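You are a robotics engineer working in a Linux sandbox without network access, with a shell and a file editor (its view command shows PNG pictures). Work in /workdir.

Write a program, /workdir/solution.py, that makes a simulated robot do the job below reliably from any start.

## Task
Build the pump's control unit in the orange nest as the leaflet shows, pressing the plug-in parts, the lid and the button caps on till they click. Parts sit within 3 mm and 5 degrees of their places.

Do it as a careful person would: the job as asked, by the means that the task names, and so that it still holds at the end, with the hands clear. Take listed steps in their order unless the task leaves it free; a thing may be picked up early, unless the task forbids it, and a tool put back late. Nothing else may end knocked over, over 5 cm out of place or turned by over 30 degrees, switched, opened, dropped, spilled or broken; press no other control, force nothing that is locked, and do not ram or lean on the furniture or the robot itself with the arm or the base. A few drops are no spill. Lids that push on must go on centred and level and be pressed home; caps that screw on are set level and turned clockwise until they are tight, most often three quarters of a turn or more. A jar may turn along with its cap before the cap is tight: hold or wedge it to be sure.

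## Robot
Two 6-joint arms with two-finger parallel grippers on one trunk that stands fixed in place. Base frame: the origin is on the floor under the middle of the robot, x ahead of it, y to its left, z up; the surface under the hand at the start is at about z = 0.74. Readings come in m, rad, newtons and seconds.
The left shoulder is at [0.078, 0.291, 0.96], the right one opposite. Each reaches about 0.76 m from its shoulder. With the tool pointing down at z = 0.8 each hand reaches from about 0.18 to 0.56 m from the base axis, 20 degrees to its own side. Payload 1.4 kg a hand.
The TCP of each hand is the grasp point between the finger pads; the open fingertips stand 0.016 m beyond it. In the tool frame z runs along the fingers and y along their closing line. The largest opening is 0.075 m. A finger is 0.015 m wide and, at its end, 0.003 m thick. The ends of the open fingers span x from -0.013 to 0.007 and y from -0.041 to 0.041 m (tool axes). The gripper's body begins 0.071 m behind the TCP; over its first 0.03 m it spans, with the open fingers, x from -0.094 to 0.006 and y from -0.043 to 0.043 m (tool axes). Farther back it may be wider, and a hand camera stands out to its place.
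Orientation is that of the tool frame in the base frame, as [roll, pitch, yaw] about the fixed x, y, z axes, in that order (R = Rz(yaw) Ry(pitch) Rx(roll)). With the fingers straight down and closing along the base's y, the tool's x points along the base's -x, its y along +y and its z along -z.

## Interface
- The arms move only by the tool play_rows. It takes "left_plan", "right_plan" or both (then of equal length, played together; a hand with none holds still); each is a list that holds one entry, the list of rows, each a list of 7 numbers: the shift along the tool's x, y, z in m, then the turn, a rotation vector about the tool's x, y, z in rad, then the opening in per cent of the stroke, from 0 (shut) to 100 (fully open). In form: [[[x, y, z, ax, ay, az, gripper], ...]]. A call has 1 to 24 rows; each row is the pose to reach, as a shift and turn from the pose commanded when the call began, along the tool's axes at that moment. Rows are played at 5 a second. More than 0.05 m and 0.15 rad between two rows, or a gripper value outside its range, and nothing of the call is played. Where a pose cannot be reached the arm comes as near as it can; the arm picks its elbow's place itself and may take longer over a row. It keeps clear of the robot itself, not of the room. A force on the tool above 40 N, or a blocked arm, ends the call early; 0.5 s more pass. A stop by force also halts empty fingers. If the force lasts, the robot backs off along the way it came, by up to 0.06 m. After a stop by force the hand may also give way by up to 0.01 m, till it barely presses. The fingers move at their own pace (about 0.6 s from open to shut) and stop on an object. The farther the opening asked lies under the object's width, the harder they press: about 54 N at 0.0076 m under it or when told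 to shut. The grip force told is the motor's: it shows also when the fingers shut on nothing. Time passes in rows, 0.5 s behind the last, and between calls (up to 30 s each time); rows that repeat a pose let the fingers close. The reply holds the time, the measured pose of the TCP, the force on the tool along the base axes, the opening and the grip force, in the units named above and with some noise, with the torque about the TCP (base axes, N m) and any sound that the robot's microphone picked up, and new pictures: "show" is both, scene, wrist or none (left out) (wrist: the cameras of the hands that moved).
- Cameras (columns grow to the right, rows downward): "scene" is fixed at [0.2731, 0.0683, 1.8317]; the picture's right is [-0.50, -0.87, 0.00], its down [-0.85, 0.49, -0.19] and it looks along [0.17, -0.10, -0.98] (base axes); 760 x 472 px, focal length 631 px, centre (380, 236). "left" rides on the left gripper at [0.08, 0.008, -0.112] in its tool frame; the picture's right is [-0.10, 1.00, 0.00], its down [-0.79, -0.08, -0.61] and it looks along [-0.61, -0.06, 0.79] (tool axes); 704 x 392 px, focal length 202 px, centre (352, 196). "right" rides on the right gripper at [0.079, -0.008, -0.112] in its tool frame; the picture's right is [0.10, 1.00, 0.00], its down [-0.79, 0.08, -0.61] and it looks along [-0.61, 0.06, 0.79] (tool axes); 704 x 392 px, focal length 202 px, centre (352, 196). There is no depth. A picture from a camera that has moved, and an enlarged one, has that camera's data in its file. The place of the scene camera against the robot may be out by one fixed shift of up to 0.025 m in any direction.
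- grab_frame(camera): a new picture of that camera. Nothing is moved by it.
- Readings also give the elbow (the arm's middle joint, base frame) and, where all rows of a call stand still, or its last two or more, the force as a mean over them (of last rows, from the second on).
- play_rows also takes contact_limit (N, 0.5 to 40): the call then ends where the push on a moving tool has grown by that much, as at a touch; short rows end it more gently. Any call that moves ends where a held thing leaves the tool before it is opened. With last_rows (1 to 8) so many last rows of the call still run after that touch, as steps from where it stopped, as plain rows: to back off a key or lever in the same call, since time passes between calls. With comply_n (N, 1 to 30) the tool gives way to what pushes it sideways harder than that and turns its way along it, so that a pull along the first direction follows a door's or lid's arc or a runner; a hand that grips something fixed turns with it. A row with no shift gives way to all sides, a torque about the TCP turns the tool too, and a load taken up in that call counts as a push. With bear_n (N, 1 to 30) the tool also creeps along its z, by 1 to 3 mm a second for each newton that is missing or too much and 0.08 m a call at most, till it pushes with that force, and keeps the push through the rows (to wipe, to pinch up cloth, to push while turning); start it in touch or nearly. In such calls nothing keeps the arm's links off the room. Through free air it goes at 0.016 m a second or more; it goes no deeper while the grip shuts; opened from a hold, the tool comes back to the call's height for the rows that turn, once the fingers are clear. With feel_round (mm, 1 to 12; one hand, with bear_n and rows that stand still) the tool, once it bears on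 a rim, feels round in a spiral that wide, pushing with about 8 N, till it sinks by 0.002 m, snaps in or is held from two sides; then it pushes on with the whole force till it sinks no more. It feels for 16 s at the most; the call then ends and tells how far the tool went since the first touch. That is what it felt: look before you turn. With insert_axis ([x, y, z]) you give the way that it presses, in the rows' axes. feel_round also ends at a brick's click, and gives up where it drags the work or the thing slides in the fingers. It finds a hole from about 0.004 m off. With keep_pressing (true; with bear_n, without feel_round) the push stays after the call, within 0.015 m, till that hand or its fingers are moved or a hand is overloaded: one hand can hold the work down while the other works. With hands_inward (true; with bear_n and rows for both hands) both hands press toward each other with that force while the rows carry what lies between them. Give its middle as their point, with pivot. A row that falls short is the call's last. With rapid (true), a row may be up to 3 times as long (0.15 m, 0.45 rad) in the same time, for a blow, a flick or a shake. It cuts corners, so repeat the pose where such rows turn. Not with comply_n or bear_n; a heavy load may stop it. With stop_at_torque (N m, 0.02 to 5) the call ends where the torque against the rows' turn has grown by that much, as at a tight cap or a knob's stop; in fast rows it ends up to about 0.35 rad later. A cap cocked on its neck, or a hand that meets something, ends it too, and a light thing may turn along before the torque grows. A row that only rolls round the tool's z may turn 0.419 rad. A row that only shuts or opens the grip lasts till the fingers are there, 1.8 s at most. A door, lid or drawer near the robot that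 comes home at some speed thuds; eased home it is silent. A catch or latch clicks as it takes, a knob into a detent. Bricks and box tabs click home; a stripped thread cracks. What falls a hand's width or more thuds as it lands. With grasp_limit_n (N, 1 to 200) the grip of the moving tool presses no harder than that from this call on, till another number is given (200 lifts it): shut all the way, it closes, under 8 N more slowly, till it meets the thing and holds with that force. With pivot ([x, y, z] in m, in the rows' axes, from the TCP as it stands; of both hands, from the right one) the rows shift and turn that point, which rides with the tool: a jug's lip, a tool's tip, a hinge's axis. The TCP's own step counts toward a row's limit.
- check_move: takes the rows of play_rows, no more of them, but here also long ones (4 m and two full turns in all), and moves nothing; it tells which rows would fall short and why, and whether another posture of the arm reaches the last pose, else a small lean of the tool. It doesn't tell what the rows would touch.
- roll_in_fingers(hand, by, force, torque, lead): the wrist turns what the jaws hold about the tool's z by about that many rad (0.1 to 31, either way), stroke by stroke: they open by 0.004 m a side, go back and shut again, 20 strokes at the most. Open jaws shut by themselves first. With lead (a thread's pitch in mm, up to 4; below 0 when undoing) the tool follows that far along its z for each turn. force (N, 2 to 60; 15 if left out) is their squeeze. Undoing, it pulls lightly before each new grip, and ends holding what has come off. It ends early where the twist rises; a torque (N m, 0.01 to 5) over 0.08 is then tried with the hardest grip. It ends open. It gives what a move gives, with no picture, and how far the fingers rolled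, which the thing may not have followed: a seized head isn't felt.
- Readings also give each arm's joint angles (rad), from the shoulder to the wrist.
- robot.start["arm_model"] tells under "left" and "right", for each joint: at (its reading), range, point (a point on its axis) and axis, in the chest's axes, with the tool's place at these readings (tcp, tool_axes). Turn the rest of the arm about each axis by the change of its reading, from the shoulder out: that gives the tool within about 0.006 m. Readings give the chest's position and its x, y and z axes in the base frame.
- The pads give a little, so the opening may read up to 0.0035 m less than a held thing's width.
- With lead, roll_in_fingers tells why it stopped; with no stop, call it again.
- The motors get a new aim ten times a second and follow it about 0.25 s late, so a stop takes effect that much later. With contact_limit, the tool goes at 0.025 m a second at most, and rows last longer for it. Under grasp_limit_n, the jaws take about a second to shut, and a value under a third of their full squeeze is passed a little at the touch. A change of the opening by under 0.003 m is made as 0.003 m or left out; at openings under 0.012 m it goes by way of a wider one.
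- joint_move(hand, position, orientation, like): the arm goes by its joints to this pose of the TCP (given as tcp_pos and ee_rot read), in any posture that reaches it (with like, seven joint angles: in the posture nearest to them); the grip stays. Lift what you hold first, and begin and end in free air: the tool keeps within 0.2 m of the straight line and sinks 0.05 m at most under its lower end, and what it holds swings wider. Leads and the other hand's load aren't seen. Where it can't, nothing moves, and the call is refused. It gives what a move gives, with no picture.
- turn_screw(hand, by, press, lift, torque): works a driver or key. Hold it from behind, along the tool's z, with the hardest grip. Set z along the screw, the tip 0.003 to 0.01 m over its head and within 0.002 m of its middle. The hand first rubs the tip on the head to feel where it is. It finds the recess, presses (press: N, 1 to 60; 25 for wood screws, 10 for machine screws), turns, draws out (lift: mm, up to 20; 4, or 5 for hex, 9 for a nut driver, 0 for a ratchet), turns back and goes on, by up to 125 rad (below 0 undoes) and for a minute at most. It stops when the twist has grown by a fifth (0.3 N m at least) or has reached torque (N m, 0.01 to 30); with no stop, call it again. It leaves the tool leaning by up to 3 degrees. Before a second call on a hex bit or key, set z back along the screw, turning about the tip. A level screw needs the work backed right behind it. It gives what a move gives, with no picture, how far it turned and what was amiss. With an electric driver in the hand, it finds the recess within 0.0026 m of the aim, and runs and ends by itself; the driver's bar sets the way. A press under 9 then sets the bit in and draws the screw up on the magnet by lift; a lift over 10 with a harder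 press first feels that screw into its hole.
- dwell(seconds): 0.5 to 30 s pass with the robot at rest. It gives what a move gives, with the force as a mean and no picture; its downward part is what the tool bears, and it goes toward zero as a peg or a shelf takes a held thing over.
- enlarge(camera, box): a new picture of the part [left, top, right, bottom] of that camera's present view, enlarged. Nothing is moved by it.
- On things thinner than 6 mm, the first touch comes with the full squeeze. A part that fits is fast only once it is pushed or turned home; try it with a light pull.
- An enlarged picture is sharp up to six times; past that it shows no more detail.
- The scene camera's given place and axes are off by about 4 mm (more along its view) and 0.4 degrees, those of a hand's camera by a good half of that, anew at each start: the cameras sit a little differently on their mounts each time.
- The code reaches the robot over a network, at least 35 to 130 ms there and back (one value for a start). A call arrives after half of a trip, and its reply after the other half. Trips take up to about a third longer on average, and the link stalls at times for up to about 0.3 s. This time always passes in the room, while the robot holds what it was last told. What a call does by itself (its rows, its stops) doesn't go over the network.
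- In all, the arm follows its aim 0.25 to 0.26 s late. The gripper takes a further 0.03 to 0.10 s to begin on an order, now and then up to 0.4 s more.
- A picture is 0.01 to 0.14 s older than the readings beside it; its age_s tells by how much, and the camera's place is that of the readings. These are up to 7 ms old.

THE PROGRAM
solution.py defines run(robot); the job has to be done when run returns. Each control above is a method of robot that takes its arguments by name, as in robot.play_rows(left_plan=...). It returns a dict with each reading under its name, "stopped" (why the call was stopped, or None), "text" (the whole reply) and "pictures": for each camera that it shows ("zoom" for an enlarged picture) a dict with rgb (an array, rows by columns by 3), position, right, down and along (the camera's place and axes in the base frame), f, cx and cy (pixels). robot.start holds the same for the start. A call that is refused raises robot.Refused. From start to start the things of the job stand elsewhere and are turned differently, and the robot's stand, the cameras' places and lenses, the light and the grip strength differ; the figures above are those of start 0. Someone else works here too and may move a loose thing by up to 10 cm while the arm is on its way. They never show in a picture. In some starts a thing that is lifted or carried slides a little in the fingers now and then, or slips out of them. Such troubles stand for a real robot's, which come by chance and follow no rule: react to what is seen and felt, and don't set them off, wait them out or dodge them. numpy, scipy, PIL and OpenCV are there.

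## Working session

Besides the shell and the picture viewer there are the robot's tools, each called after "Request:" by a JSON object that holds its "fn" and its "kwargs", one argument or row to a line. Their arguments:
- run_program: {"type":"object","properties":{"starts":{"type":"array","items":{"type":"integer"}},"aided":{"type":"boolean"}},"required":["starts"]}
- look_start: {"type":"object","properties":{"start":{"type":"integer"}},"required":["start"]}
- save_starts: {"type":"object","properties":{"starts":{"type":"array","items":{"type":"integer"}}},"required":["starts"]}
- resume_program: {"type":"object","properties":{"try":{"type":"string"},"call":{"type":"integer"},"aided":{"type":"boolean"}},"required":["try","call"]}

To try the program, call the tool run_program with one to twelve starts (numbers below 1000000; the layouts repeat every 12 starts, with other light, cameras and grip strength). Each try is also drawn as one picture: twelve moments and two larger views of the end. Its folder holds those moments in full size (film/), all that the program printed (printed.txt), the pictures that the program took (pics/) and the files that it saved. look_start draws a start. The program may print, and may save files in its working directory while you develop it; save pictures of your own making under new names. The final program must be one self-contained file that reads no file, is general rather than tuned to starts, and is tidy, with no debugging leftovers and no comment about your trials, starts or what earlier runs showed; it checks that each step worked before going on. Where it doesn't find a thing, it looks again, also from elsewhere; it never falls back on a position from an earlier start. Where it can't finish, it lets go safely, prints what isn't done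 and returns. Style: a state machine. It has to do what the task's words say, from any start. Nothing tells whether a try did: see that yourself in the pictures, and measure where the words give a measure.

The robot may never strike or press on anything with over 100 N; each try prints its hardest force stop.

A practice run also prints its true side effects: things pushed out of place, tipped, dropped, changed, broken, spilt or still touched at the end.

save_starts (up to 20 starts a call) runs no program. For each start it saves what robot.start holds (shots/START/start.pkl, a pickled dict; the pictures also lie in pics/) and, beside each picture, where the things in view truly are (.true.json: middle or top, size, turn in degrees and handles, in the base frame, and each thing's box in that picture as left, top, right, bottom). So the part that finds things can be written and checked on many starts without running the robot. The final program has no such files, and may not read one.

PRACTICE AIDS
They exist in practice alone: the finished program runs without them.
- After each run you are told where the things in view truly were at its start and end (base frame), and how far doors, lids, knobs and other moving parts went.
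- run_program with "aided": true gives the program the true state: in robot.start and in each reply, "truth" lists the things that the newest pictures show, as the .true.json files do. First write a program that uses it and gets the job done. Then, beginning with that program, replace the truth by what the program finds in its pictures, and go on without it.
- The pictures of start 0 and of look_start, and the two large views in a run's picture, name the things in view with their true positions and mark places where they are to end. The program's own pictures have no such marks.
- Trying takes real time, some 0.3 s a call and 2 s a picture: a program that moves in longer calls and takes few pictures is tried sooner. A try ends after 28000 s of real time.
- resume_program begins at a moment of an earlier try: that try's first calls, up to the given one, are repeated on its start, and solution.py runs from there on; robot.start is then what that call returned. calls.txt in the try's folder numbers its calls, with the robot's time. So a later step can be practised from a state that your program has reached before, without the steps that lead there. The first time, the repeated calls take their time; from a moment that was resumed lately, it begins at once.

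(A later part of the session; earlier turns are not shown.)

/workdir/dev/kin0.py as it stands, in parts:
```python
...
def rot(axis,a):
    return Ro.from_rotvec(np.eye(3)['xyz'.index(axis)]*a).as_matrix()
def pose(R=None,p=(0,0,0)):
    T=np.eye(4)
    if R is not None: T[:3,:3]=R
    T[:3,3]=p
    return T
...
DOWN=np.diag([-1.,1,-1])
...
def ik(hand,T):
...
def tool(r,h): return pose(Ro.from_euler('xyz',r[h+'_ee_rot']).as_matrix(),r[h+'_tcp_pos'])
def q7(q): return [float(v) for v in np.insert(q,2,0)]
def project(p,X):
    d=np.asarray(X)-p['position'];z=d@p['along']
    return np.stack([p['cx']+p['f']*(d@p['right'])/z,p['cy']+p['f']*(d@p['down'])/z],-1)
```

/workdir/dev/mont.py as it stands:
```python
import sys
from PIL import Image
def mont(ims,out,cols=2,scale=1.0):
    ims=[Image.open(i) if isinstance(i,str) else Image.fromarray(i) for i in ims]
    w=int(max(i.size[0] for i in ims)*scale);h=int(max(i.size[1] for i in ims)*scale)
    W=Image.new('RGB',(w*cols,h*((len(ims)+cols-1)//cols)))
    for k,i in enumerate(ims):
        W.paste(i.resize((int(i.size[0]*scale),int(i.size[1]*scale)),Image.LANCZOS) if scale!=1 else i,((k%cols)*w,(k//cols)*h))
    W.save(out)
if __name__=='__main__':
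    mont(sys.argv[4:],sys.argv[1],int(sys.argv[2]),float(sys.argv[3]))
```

View /workdir/v/a.png

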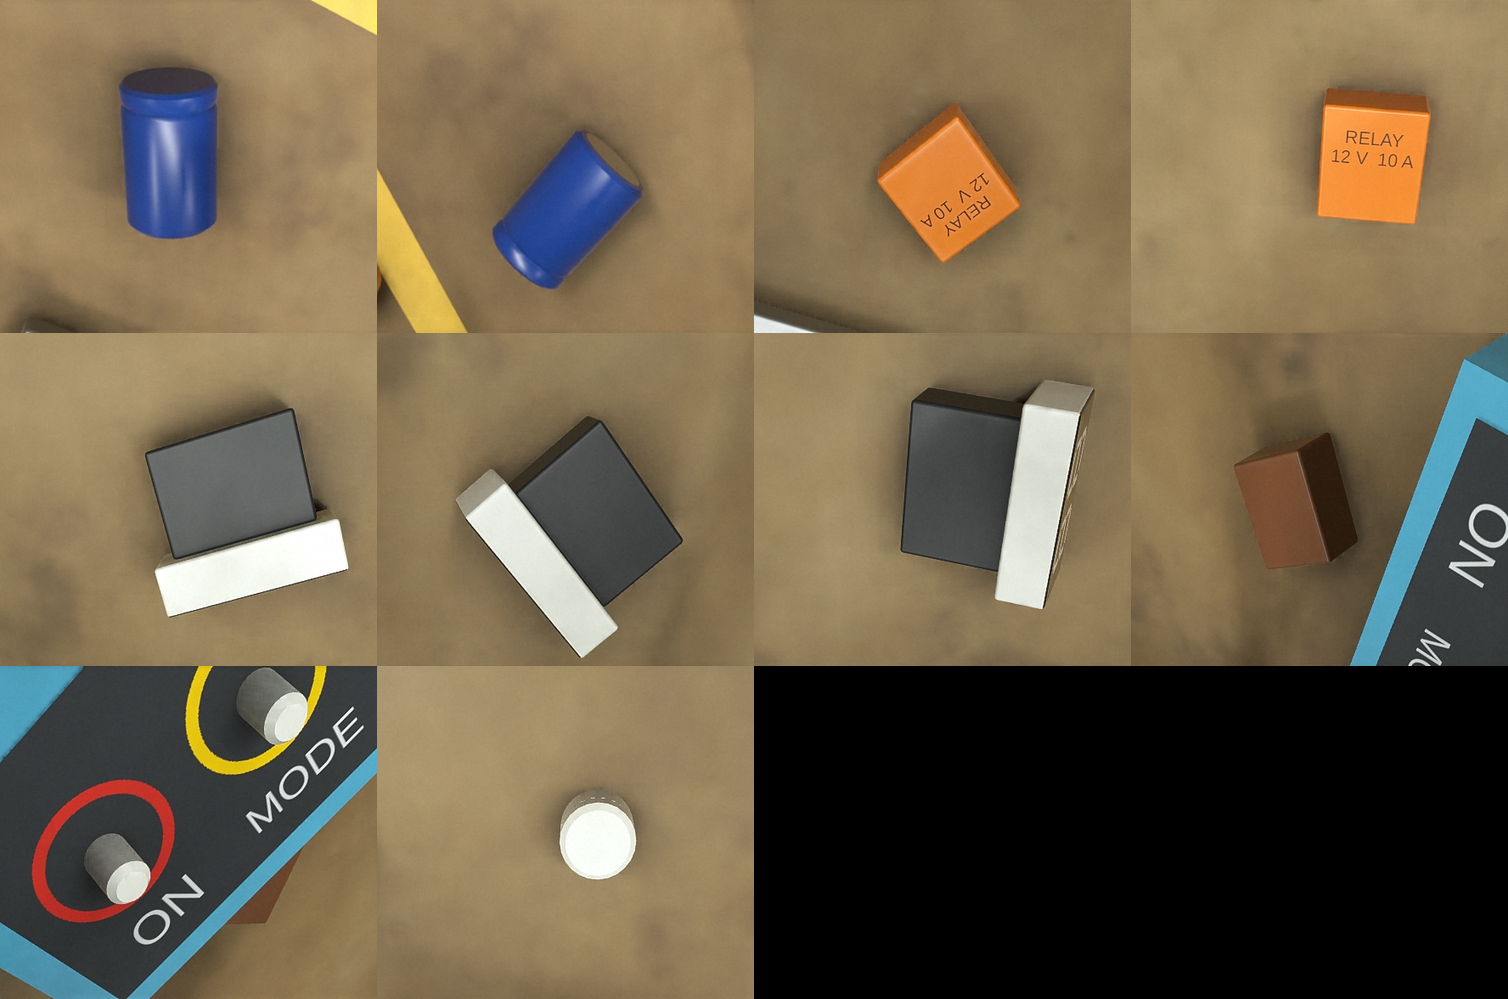

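View /workdir/v/b.png

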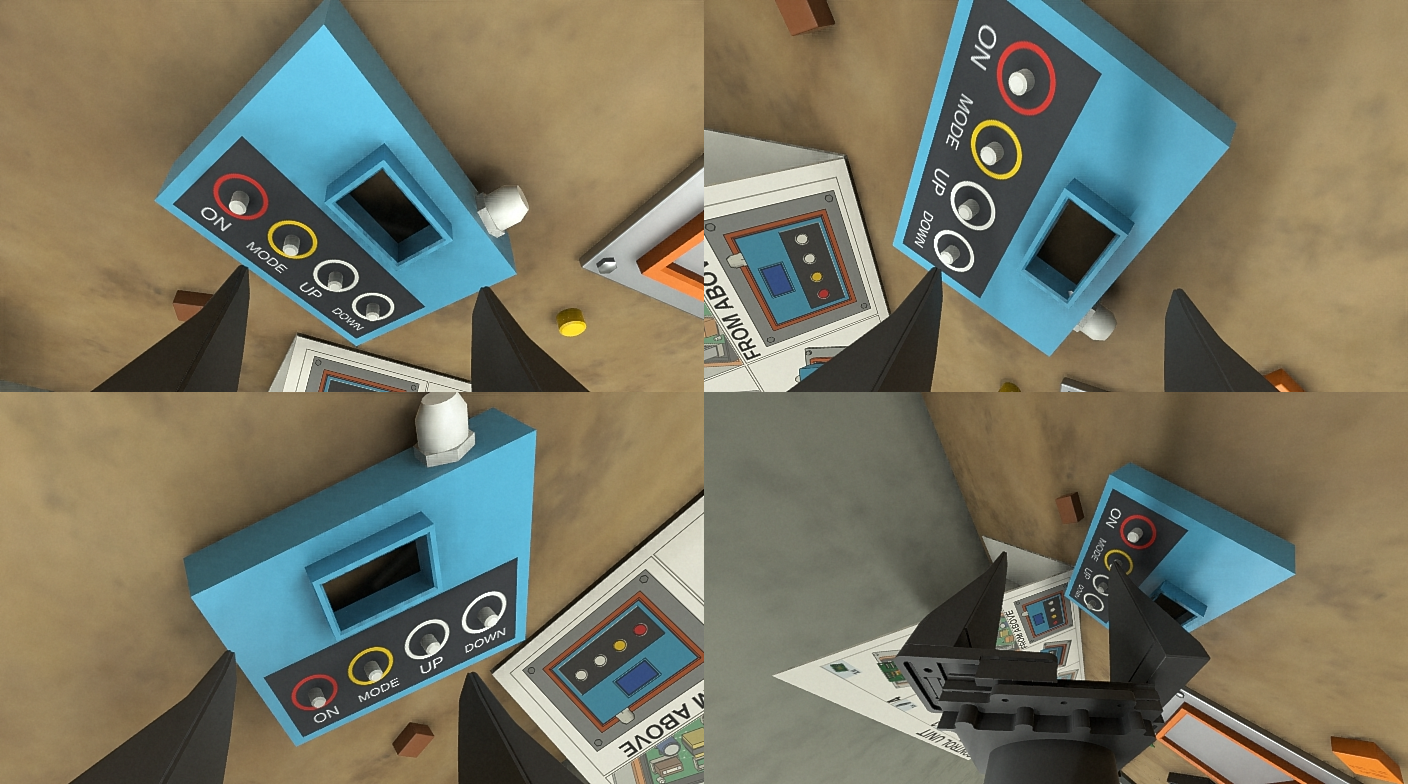

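```bash
cd /workdir; ls -l --time-style=full-iso runs/004_start0 runs/004_start0/pics | awk '{print $7,$9}' | sed -n '1,16p;100,120p'; cd dev; cat > ex2.py <<'E'
import pickle,time
LOG=[]
def run(robot):
    rng=np.random.default_rng(1)
    def jm(h,T):
        q=ik(h,T)
        return robot.joint_move(hand=h,position=T[:3,3].tolist(),orientation=Ro.from_matrix(T[:3,:3]).as_euler('xyz').tolist(),like=q7(q))
    def grip(h,g):
        return robot.play_rows(**{h+'_plan':[[[0,0,0,0,0,0,g]]]})
    t0=time.time()
    jm('left',pose(rot('z',0.6)@DOWN,[0.3,0.55,0.9]))
    for yaw in (0,90):
        r=jm('right',pose(rot('z',math.radians(-yaw))@DOWN,[0.4,-0.3,0.98]))
        for g in ((100,0) if yaw else (100,)):
            r=grip('right',g)
            p=robot.start['pictures']['scene']
            u,v=project(p,tool(r,'right')[:3,3]+[0,0,0.06])
            z=robot.enlarge(camera='scene',box=[int(u-130),int(v-80),int(u+130),int(v+80)])
            LOG.append(('sidehand','right',g,r,z['pictures']['zoom']))
    print('t',time.time()-t0)
    for h in ('left','right'):
        for g in (100,60,25,0):
            r=grip(h,g)
            z=robot.enlarge(camera=h,box=[176,130,528,326])
            LOG.append(('fingers',h,g,r,z['pictures']['zoom']))
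            print(g,r[h+'_gripper_width'],r[h+'_gripper_force'],r['clock'],time.time()-t0)
    print(r['text'])
    pickle.dump(LOG,open('log.pkl','wb'))
E
cat kin0.py ex2.py > ../solution.py
```

```text
 
 
00:00:00.000000000 calls.txt
14:20:25.312718964 film
00:00:00.000000000 film.png
14:20:08.520719718 log.pkl
14:20:08.361268572 pics
14:20:06.700719799 printed.txt
14:18:42.681478130 solution.py
 
 
 
00:00:00.000000000 000_left.json
00:00:00.000000000 000_left.png
00:00:00.000000000 000_right.json
00:00:00.000000000 000_right.png
00:00:00.000000000 070_right.png
00:00:00.000000000 071_zoom.json
00:00:00.000000000 071_zoom.png
00:00:00.000000000 073_right.json
00:00:00.000000000 073_right.png
00:00:00.000000000 074_zoom.json
00:00:00.000000000 074_zoom.png
00:00:00.000000000 077_right.json
00:00:00.000000000 077_right.png
00:00:00.000000000 078_zoom.json
00:00:00.000000000 078_zoom.png
00:00:00.000000000 080_right.json
00:00:00.000000000 080_right.png
00:00:00.000000000 081_zoom.json
00:00:00.000000000 081_zoom.png
00:00:00.000000000 083_right.json
00:00:00.000000000 083_right.png
00:00:00.000000000 084_zoom.json
00:00:00.000000000 084_zoom.png
```

Request:
{"fn": "run_program", "kwargs": {
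  "starts": [2,8]
}}

```text
start 2: the program ran to its end; ended at 16 s after 25 calls; force stops 0; side effects: none; picture: runs/005_start2/film.png
truly, at the start (base frame, m): black case middle [0.371, 0.178, 0.75], turned 32.0 degrees; heat sink middle [0.604, 0.142, 0.756], turned 25.0 degrees; circuit board middle [0.568, 0.247, 0.754], turned -165.0 degrees; capacitor middle [0.306, -0.282, 0.75], turned 76.0 degrees; relay middle [0.361, -0.397, 0.746], turned 145.0 degrees; fuse carrier middle [0.439, -0.438, 0.746], turned -12.0 degrees; number display middle [0.239, -0.108, 0.749], turned -114.0 degrees; blue lid middle [0.584, -0.218, 0.763], turned 105.0 degrees; red button cap middle [0.607, -0.456, 0.746], turned -14.0 degrees; yellow button cap middle [0.456, -0.261, 0.746], turned 115.0 degrees; white button cap middle [0.262, -0.201, 0.746], turned -171.0 degrees; white button cap middle [0.342, -0.138, 0.746], turned 176.0 degrees
truly, at the end (base frame, m): black case middle [0.371, 0.178, 0.75], turned 32.0 degrees; heat sink middle [0.604, 0.142, 0.756], turned 25.0 degrees; circuit board middle [0.568, 0.247, 0.754], turned -165.0 degrees; capacitor middle [0.306, -0.282, 0.75], turned 76.0 degrees; relay middle [0.361, -0.397, 0.746], turned 145.0 degrees; fuse carrier middle [0.439, -0.438, 0.746], turned -12.0 degrees; number display middle [0.239, -0.108, 0.749], turned -114.0 degrees; blue lid middle [0.584, -0.218, 0.763], turned 105.0 degrees; red button cap middle [0.607, -0.456, 0.746], turned -14.0 degrees; yellow button cap middle [0.456, -0.261, 0.746], turned 115.0 degrees; white button cap middle [0.262, -0.201, 0.746], turned -171.0 degrees; white button cap middle [0.342, -0.138, 0.746], turned 176.0 degrees
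t 11.215431213378906
100 0.0749 0.2 8.3 12.996471166610718
60 0.0449 0.1 9.3 14.51653528213501
25 0.0191 0.1 10.4 16.22853446006775
0 0.0 44.5 11.4 18.107590675354004
100 0.0749 0.1 12.7 19.959080696105957
60 0.0449 0.1 13.8 21.46515202522278
25 0.0191 0.0 14.8 23.016153812408447
0 0.0 44.6 15.9 24.609727382659912
clock: 15.9
left_tcp_pos: [0.302, 0.5519, 0.9034]
left_ee_rot: [3.135, 0.014, -2.541]
left_contact_force: [-0.1, -0.6, 0.4]
left_mean force: [-0.23, -0.44, 0.15]
left_wrist_torque: [0.01, -0.02, 0.0]
left_gripper_width: 0.0
left_gripper_force: 44.8
left_joint angles: [-0.78, 0.48, 0.0, 1.531, 1.117, 1.576, -0.18]
left_elbow: [0.161, 0.4001, 1.1939]
right_tcp_pos: [0.4003, -0.299, 0.9779]
right_ee_rot: [-3.131, -0.002, 1.581]
right_contact_force: [0.5, 0.0, -0.2]
right_mean force: [0.91, -0.03, 0.22]
right_wrist_torque: [-0.02, 0.04, -0.04]
right_gripper_width: 0.0
right_gripper_force: 44.6
right_joint angles: [-0.126, 0.283, 0.0, 1.51, 1.358, 1.571, 1.435]
right_elbow: [0.153, -0.312, 1.213]
right joints allow a turn about the tool's z of: [0.524, -3.665]
chest position: [-0.0002, 0.0001, 0.9599]
chest axes: [[1.0, 0.0, 0.0], [0.0, 1.0, 0.0], [0.0, 0.0, 1.0]]

start 8: the program ran to its end; ended at 15 s after 25 calls; force stops 0; side effects: none; picture: runs/005_start8/film.png
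truly, at the start (base frame, m): black case middle [0.412, 0.295, 0.75], turned -25.0 degrees; heat sink middle [0.537, 0.438, 0.756], turned 140.0 degrees; circuit board middle [0.661, 0.224, 0.754], turned 15.0 degrees; capacitor middle [0.397, -0.113, 0.75], turned 143.0 degrees; relay middle [0.399, -0.023, 0.746], turned 44.0 degrees; fuse carrier middle [0.371, -0.247, 0.746], turned 122.0 degrees; number display middle [0.69, -0.335, 0.749], turned 149.0 degrees; blue lid middle [0.595, -0.152, 0.763], turned 173.0 degrees; red button cap middle [0.454, -0.352, 0.746], turned 93.0 degrees; yellow button cap middle [0.537, -0.407, 0.746], turned 90.0 degrees; white button cap middle [0.319, -0.23, 0.746], turned 63.0 degrees; white button cap middle [0.46, -0.09, 0.746], turned -110.0 degrees
truly, at the end (base frame, m): black case middle [0.412, 0.295, 0.75], turned -25.0 degrees; heat sink middle [0.537, 0.438, 0.756], turned 140.0 degrees; circuit board middle [0.661, 0.224, 0.754], turned 15.0 degrees; capacitor middle [0.397, -0.113, 0.75], turned 143.0 degrees; relay middle [0.399, -0.023, 0.746], turned 44.0 degrees; fuse carrier middle [0.371, -0.247, 0.746], turned 122.0 degrees; number display middle [0.69, -0.335, 0.749], turned 149.0 degrees; blue lid middle [0.595, -0.152, 0.763], turned 173.0 degrees; red button cap middle [0.454, -0.352, 0.746], turned 93.0 degrees; yellow button cap middle [0.537, -0.407, 0.746], turned 90.0 degrees; white button cap middle [0.319, -0.23, 0.746], turned 63.0 degrees; white button cap middle [0.46, -0.09, 0.746], turned -110.0 degrees
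t 10.236327886581421
100 0.075 0.1 7.8 11.670210838317871
60 0.045 0.0 8.9 13.261651039123535
25 0.019 0.1 9.9 14.87026333808899
0 0.0 46.4 11.0 16.55469799041748
100 0.0745 0.0 12.2 18.34084391593933
60 0.0455 0.0 13.3 19.961252450942993
25 0.0185 0.0 14.3 21.572165727615356
0 0.0 40.6 15.4 23.147125005722046
clock: 15.4
left_tcp_pos: [0.302, 0.5507, 0.9037]
left_ee_rot: [3.138, 0.014, -2.538]
left_contact_force: [-0.7, 0.1, 0.9]
left_mean force: [-0.08, 0.04, 0.08]
left_wrist_torque: [0.05, -0.03, 0.04]
left_gripper_width: 0.0
left_gripper_force: 46.3
left_joint angles: [-0.78, 0.476, 0.0, 1.532, 1.117, 1.573, -0.178]
left_elbow: [0.1601, 0.3992, 1.1941]
right_tcp_pos: [0.3999, -0.299, 0.978]
right_ee_rot: [-3.131, -0.002, 1.578]
right_contact_force: [0.6, -0.4, 0.2]
right_mean force: [0.96, -0.15, 0.14]
right_wrist_torque: [-0.02, 0.04, -0.04]
right_gripper_width: 0.0
right_gripper_force: 40.6
right_joint angles: [-0.126, 0.281, 0.0, 1.511, 1.36, 1.571, 1.438]
right_elbow: [0.1519, -0.312, 1.2139]
right joints allow a turn about the tool's z of: [0.524, -3.665]
chest position: [0.0, -0.0, 0.9601]
chest axes: [[1.0, 0.0, 0.0], [0.0, 1.0, 0.0], [0.0, 0.0, 1.0]]
```

```bash
cd /workdir; ls runs; ls -l --time-style=full-iso runs/*_start2 runs/*_start8 | awk '{print $7,$9}'
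```

```text
002_start6
004_start0
005_start2
005_start8
 
 
00:00:00.000000000 calls.txt
14:23:59.264709355 film
00:00:00.000000000 film.png
14:23:52.996709637 log.pkl
14:23:52.970160348 pics
14:23:52.980709637 printed.txt
14:23:27.336478374 solution.py
 
 
 
00:00:00.000000000 calls.txt
14:23:56.028709501 film
00:00:00.000000000 film.png
14:23:49.660709787 log.pkl
14:23:49.626151974 pics
14:23:49.640709787 printed.txt
14:23:25.226836603 solution.py
```

```bash
cd /workdir; python3 - <<'E'
import sys,pickle;sys.path.insert(0,'dev')
from mont import mont
import numpy as np
L=pickle.load(open('runs/005_start2/log.pkl','rb'))
g=lambda a:(255*(a/255.)**0.6).astype('uint8')
mont([g(l[4]['rgb']) for l in L[:3]+[L[7],L[9],L[10]]],'v/a.png',2)
E
```

```text
(no output)
```

View /workdir/v/a.png

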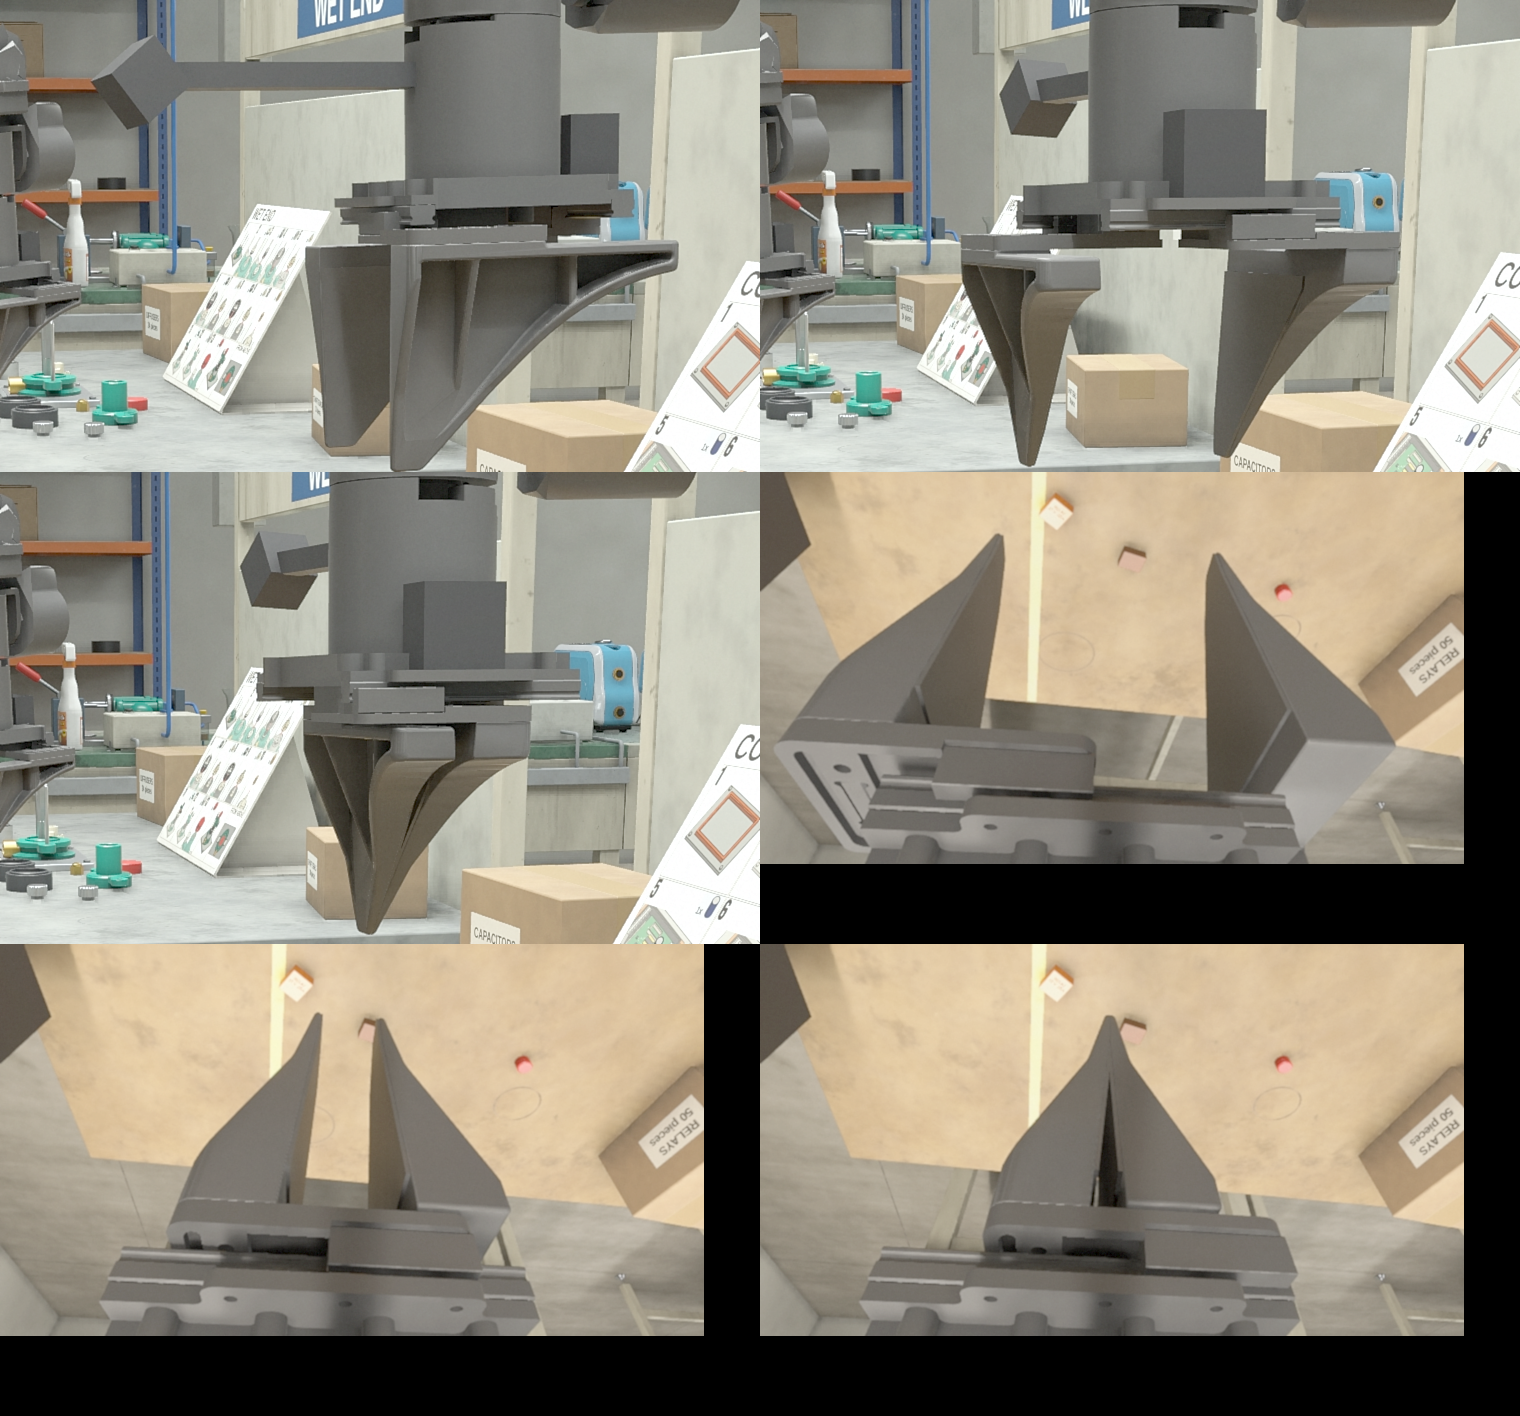

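```bash
cd /workdir
cat > dev/geo.py <<'E'
import math
import numpy as np
import cv2
from scipy.spatial.transform import Rotation

MM = 0.001
DEG = math.pi / 180


# ---------------------------------------------------------------- rigid motions

def rot(axis, angle):
    c, s = math.cos(angle), math.sin(angle)
    if axis == 'x':
        return np.array([[1, 0, 0], [0, c, -s], [0, s, c]])
    if axis == 'y':
        return np.array([[c, 0, s], [0, 1, 0], [-s, 0, c]])
    return np.array([[c, -s, 0], [s, c, 0], [0, 0, 1]])


def pose(R=None, p=(0, 0, 0)):
    T = np.eye(4)
    if R is not None:
        T[:3, :3] = R
    T[:3, 3] = p
    return T


def inv(T):
    return pose(T[:3, :3].T, -T[:3, :3].T @ T[:3, 3])


def apply(T, points):
    return np.asarray(points) @ T[:3, :3].T + T[:3, 3]


def from_twist(v):
    """Pose from a shift and a rotation vector."""
    return pose(Rotation.from_rotvec(v[3:]).as_matrix(), v[:3])


def to_twist(T):
    return np.r_[T[:3, 3], Rotation.from_matrix(T[:3, :3]).as_rotvec()]


def shifted(T, by):
    return pose(T[:3, :3], T[:3, 3] + by)


def unit(v):
    return v / np.maximum(np.linalg.norm(v, axis=-1, keepdims=True), 1e-12)
E
cat > dev/solid.py <<'E'


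# ---------------------------------------------------------------- solids

class Box:
    """A box along its part's axes, given in mm; it may have a hole and rounded edges."""

    def __init__(self, colour, x, y, z, hole=None, bevel=0.0):
        self.colour, self.hole, self.bevel = colour, hole, bevel * MM
        self.lo, self.hi = np.array([x, y, z], float).T * MM

    def span(self, origin, rays):
        """Where rays enter and leave, with the normals there."""
        rays = np.where(np.abs(rays) < 1e-9, 1e-9, rays)
        a, b = (self.lo - origin) / rays, (self.hi - origin) / rays
        near, far = np.minimum(a, b), np.maximum(a, b)
        away = -np.sign(rays)
        return (near.max(1), far.min(1), np.eye(3)[near.argmax(1)] * away, np.eye(3)[far.argmin(1)] * away)

    def outline(self, eye, step):
        """Points on the edges, with their directions."""
        points, tangents = [], []
        for k in range(3):
            i, j = (k + 1) % 3, (k + 2) % 3
            length = self.hi[k] - self.lo[k]
            count = int(length / step + 0.5)
            for si, sj in ((-1, -1), (-1, 1), (1, -1), (1, 1)) if count else ():
                p = np.empty((count, 3))
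                p[:, k] = self.lo[k] + length * (np.arange(count) + 0.5) / count
                p[:, i] = self.hi[i] if si > 0 else self.lo[i]
                p[:, j] = self.hi[j] if sj > 0 else self.lo[j]
                if self.bevel:
                    a, b = si * (eye[i] - p[0, i]), sj * (eye[j] - p[0, j])
                    m = unit(np.array([abs(b), abs(a)]) if a * b < 0 else np.ones(2))
                    p[:, i] += si * self.bevel * (m[0] - 1)
                    p[:, j] += sj * self.bevel * (m[1] - 1)
                points.append(p)
                tangents.append(np.tile(np.eye(3)[k], (count, 1)))
        return points, tangents

    def distance(self, points):
        d = np.abs(points - (self.lo + self.hi) / 2) - (self.hi - self.lo) / 2
        return np.linalg.norm(np.maximum(d, 0), axis=-1) + np.minimum(d.max(-1), 0)


class Drum:
    """A cylinder along its part's z, given in mm; it may have a hole and rounded rims."""

    def __init__(self, colour, centre, radius, z, hole=None, bevel=0.0):
        self.colour, self.hole, self.bevel = colour, hole, bevel * MM
        self.centre, self.radius = np.array(centre, float) * MM, radius * MM
        self.lo = np.r_[self.centre - self.radius, z[0] * MM]
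        self.hi = np.r_[self.centre + self.radius, z[1] * MM]

    def span(self, origin, rays):
        o, flat = origin[:2] - self.centre, rays[:, :2]
        a, b = (flat ** 2).sum(1) + 1e-12, flat @ o
        square = b * b - a * (o @ o - self.radius ** 2)
        root = np.sqrt(np.abs(square)) * np.sign(square)
        t0, t1 = (-b - root) / a, (-b + root) / a
        dz = np.where(np.abs(rays[:, 2]) < 1e-9, 1e-9, rays[:, 2])
        ends = (np.array([[self.lo[2]], [self.hi[2]]]) - origin[2]) / dz
        z0, z1 = ends.min(0), ends.max(0)
        cap = np.outer(-np.sign(dz), [0, 0, 1])
        wall = [np.c_[(o + flat * t[:, None]) / self.radius, np.zeros(len(t))] for t in (t0, t1)]
        return (np.maximum(t0, z0), np.minimum(t1, z1),
                np.where((z0 > t0)[:, None], cap, wall[0]), np.where((z1 < t1)[:, None], cap, -wall[1]))

    def outline(self, eye, step):
        points, tangents = [], []
        count = max(10, int(2 * math.pi * self.radius / step))
        angle = 2 * math.pi * (np.arange(count) + 0.5) / count
        out = np.c_[np.cos(angle), np.sin(angle)]
        for z, up in ((self.lo[2], -1), (self.hi[2], 1)):
            a, b = out @ (eye[:2] - self.centre) - self.radius, np.full(count, up * (eye[2] - z))
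            m = unit(np.where((a * b < 0)[:, None], np.abs(np.c_[b, a]), 1.0))
            inset = self.bevel * (m - 1)
            points.append(np.c_[self.centre + out * (self.radius + inset[:, :1]), z + up * inset[:, 1]])
            tangents.append(np.c_[-out[:, 1], out[:, 0], np.zeros(count)])
        o = eye[:2] - self.centre
        height = self.hi[2] - self.lo[2]
        count = int(height / step + 0.5)
        if np.hypot(*o) > self.radius and count:
            z = self.lo[2] + height * (np.arange(count) + 0.5) / count
            for side in (-1, 1):
                angle = math.atan2(o[1], o[0]) + side * math.acos(self.radius / np.hypot(*o))
                xy = self.centre + self.radius * np.array([math.cos(angle), math.sin(angle)])
                points.append(np.c_[np.tile(xy, (count, 1)), z])
                tangents.append(np.tile([0, 0, 1.0], (count, 1)))
        return points, tangents

    def distance(self, points):
        d = np.stack([np.linalg.norm(points[..., :2] - self.centre, axis=-1) - self.radius,
                      np.abs(points[..., 2] - (self.lo[2] + self.hi[2]) / 2) - (self.hi[2] - self.lo[2]) / 2], -1)
        return np.linalg.norm(np.maximum(d, 0), axis=-1) + np.minimum(d.max(-1), 0)


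def cast(bodies, eye, rays):
    """First hits of rays on bodies (pairs of solids and pose): range, normal and colour."""
    reach = np.full(len(rays), np.inf)
    normal = np.zeros((len(rays), 3))
    colour = np.full(len(rays), COLOURS.index('table'))
    for solids, T in bodies:
        R = T[:3, :3]
        origin, local = (eye - T[:3, 3]) @ R, rays @ R
        for solid in solids:
            middle = (solid.lo + solid.hi) / 2 - origin
            aside = middle @ middle - (local @ middle) ** 2
            near = np.flatnonzero(aside < ((solid.hi - solid.lo) ** 2).sum() / 4)
            if not len(near):
                continue
            t0, t1, n, _ = solid.span(origin, local[near])
            if solid.hole:
                h0, h1, _, m = solid.hole.span(origin, local[near])
                inside = (h0 <= t0 + 1e-7) & (t0 < h1)
                t0, n = np.where(inside, h1, t0), np.where(inside[:, None], m, n)
            hit = (t0 < t1 - 1e-7) & (t0 > 0) & (t0 < reach[near])
            near = near[hit]
            reach[near], normal[near], colour[near] = t0[hit], n[hit] @ R.T, COLOURS.index(solid.colour)
    return reach, normal, colour
E
cat > dev/rect.py <<'E'
# dev helper: rectify a picture onto the plane z=h of a part's frame, with a mm grid
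def rectify(pic,X,h,ext,ppm=6,grid=10):
    x0,x1,y0,y1=ext
    xs=np.arange(x0,x1,1/ppm)+0.5/ppm;ys=np.arange(y1,y0,-1/ppm)-0.5/ppm
    P=np.stack([*np.meshgrid(xs,ys),np.full((len(ys),len(xs)),h)],-1)*MM
    W=apply(X,P.reshape(-1,3))-pic['position']
    z=W@pic['along'];u=pic['cx']+pic['f']*(W@pic['right'])/z-0.5;v=pic['cy']+pic['f']*(W@pic['down'])/z-0.5
    im=cv2.remap(pic['rgb'],u.reshape(P.shape[:2]).astype('f4'),v.reshape(P.shape[:2]).astype('f4'),cv2.INTER_CUBIC)
    im=(255*(im/255.)**0.75).astype('uint8');o=im.copy()
    for x in range(int(math.ceil(x0/grid))*grid,int(x1)+1,grid):
        c=int((x-x0)*ppm);cv2.line(o,(c,0),(c,im.shape[0]),(255,0,255),1);cv2.putText(im,str(x),(c+1,10),0,0.35,(255,255,255),1)
    for y in range(int(math.ceil(y0/grid))*grid,int(y1)+1,grid):
        c=int((y1-y)*ppm);cv2.line(o,(0,c),(im.shape[1],c),(255,0,255),1);cv2.putText(im,str(y),(0,c-1),0,0.35,(255,255,255),1)
    return cv2.addWeighted(im,0.7,o,0.3,0)
def pnp(pic,obj,uv):
    K=np.array([[pic['f'],0,pic['cx']],[0,pic['f'],pic['cy']],[0,0,1.]])
    _,rv,tv=cv2.solvePnP(np.array(obj,float)*MM,np.array(uv,float),K,None,flags=cv2.SOLVEPNP_SQPNP)
    rv,tv=cv2.solvePnPRefineLM(np.array(obj,float)*MM,np.array(uv,float),K,None,rv,tv)
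    C=pose(np.array([pic['right'],pic['down'],pic['along']]).T,pic['position'])
    return C@from_twist(np.r_[tv.ravel(),rv.ravel()])
E
python3 - <<'E'
import sys,pickle;sys.path.insert(0,'/workdir/dev')
for f in ('geo','rect'): exec(open(f'/workdir/dev/{f}.py').read())
from mont import mont
np.set_printoptions(precision=4,suppress=True,linewidth=200)
L=pickle.load(open('/workdir/runs/004_start0/log.pkl','rb'))
# case, yaw -103: +x to robot's right, +y away
p=L[0][5]
X=pnp(p,[[68,-52,20],[-68,-52,20],[-68,52,20],[68,52,20]],[[882-704,7],[1258-704,110],[1161-704,330],[882-704,281]])
print(X[:3,3],Rotation.from_matrix(X[:3,:3]).as_euler('xyz',degrees=True))
a=rectify(p,X,12,(-75,75,-58,58),5)
# lid
p=L[21][5]
X=pnp(p,[[-68,52,34],[68,52,34],[68,-52,34],[-68,-52,34]],[[191,597-392],[536,431-392],[525,639-392],[297,746-392]])
print(X[:3,3],Rotation.from_matrix(X[:3,:3]).as_euler('xyz',degrees=True))
b=rectify(p,X,34,(-75,75,-58,72),5)
p=L[7][5]
mont([a,b,L[5][5]['rgb'],L[7][5]['rgb']],'/workdir/v/a.png')
E
```

```text
[0.4473 0.3151 0.7376] [   0.9815   -1.8402 -105.7185]
[ 0.6196 -0.1241  0.7513] [-0.4731 -3.2885 63.6699]
```

View /workdir/v/a.png

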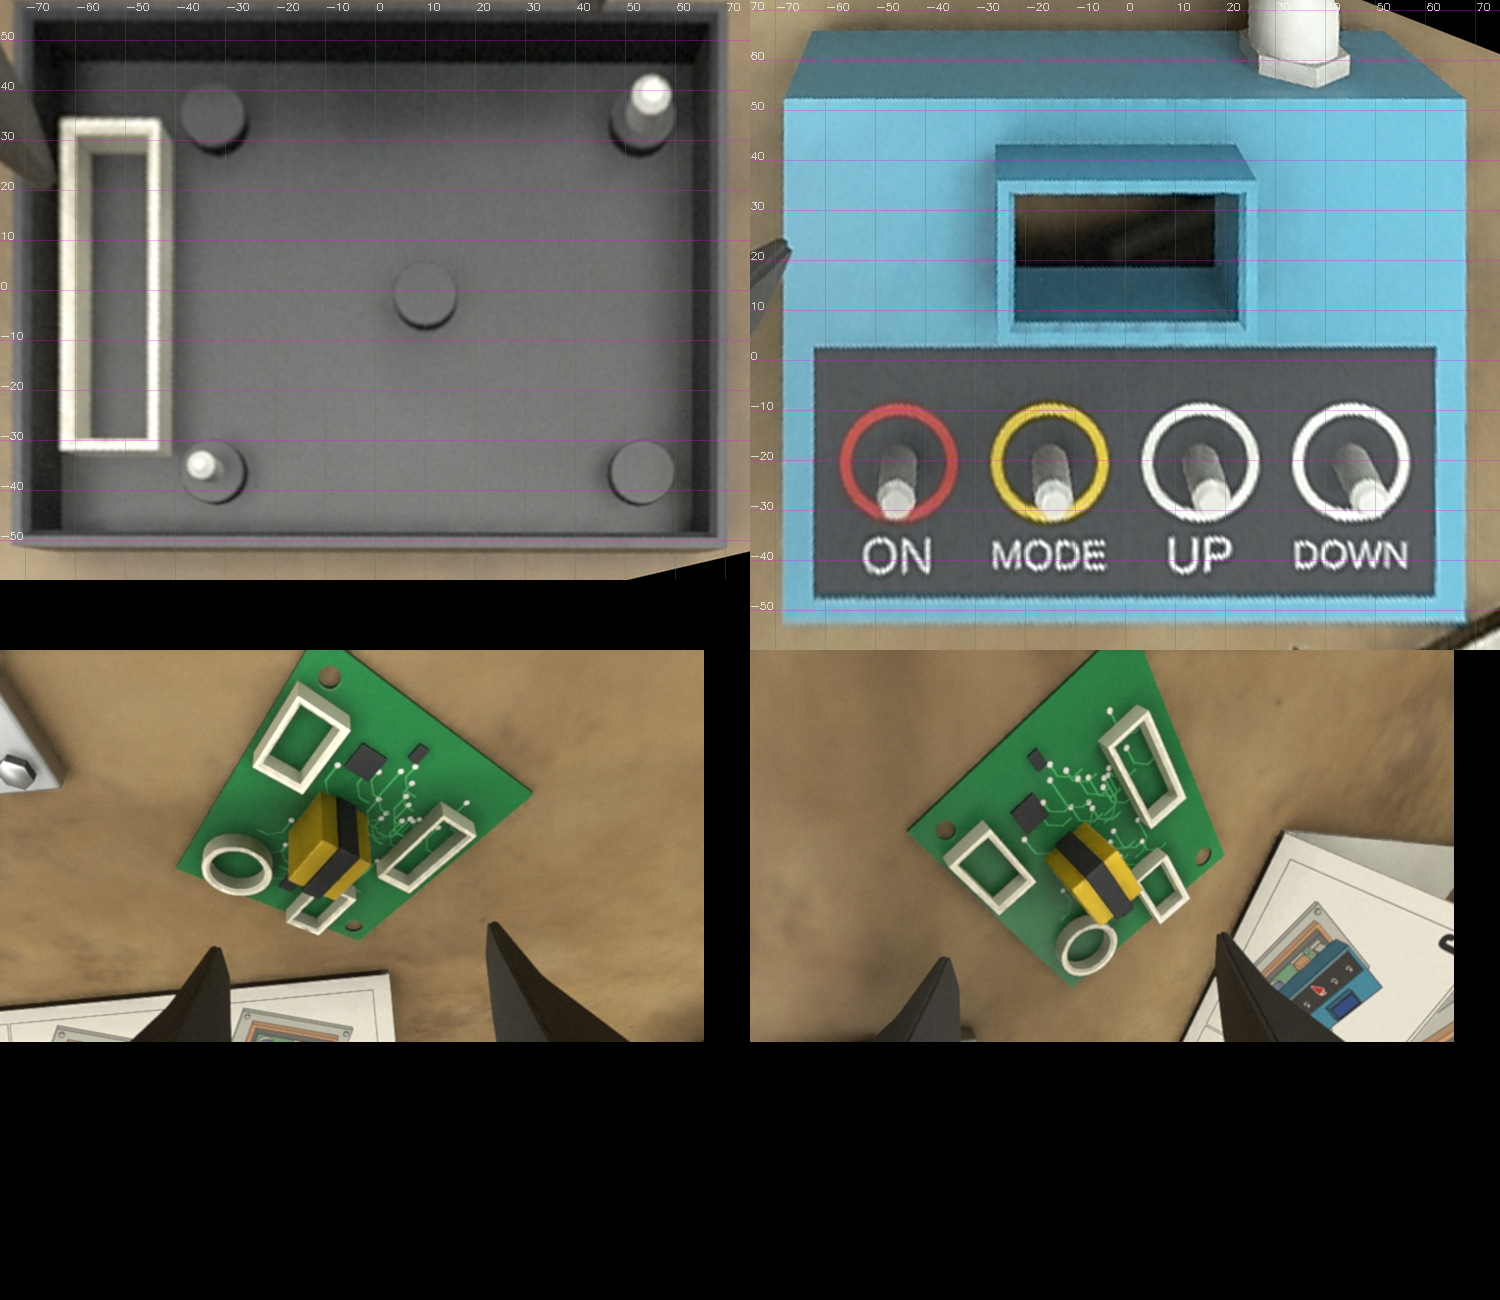

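```bash
cd /workdir; python3 - <<'E'
import sys,pickle;sys.path.insert(0,'/workdir/dev')
for f in ('geo','rect'): exec(open(f'/workdir/dev/{f}.py').read())
from mont import mont
np.set_printoptions(precision=4,suppress=True,linewidth=200)
L=pickle.load(open('/workdir/runs/004_start0/log.pkl','rb'))
p=L[7][5]
X=pnp(p,[[-50,-42,1.6],[50,-42,1.6],[50,42,1.6],[-43,-35,1.6],[43,35,1.6]],[[908-750,830-650],[1072-750,987-650],[1223-750,855-650],[945-750,830-650],[1203-750,856-650]])
print(X[:3,3],Rotation.from_matrix(X[:3,:3]).as_euler('xyz',degrees=True))
a=rectify(p,X,1.6,(-60,60,-52,52),5)
a2=rectify(p,X,9.6,(-60,60,-52,52),5)
p=L[4][5]
X=pnp(p,[[-76,-60,16],[-76,60,16],[76,60,16],[76,-60,16]][::-1],[[945-704,881-784],[1194-704,857-784],[1179-704,1120-784],[1000-704,1125-784]])
print(X[:3,3],Rotation.from_matrix(X[:3,:3]).as_euler('xyz',degrees=True))
b=rectify(p,X,6,(-100,100,-86,86),3)
mont([a,a2,b],'/workdir/v/a.png',3,0.85)
E
```

```text
[0.6282 0.2859 0.7528] [ -1.0513   3.014  -43.947 ]
[0.5179 0.0938 0.7745] [175.7077   4.8496  88.2961]
```

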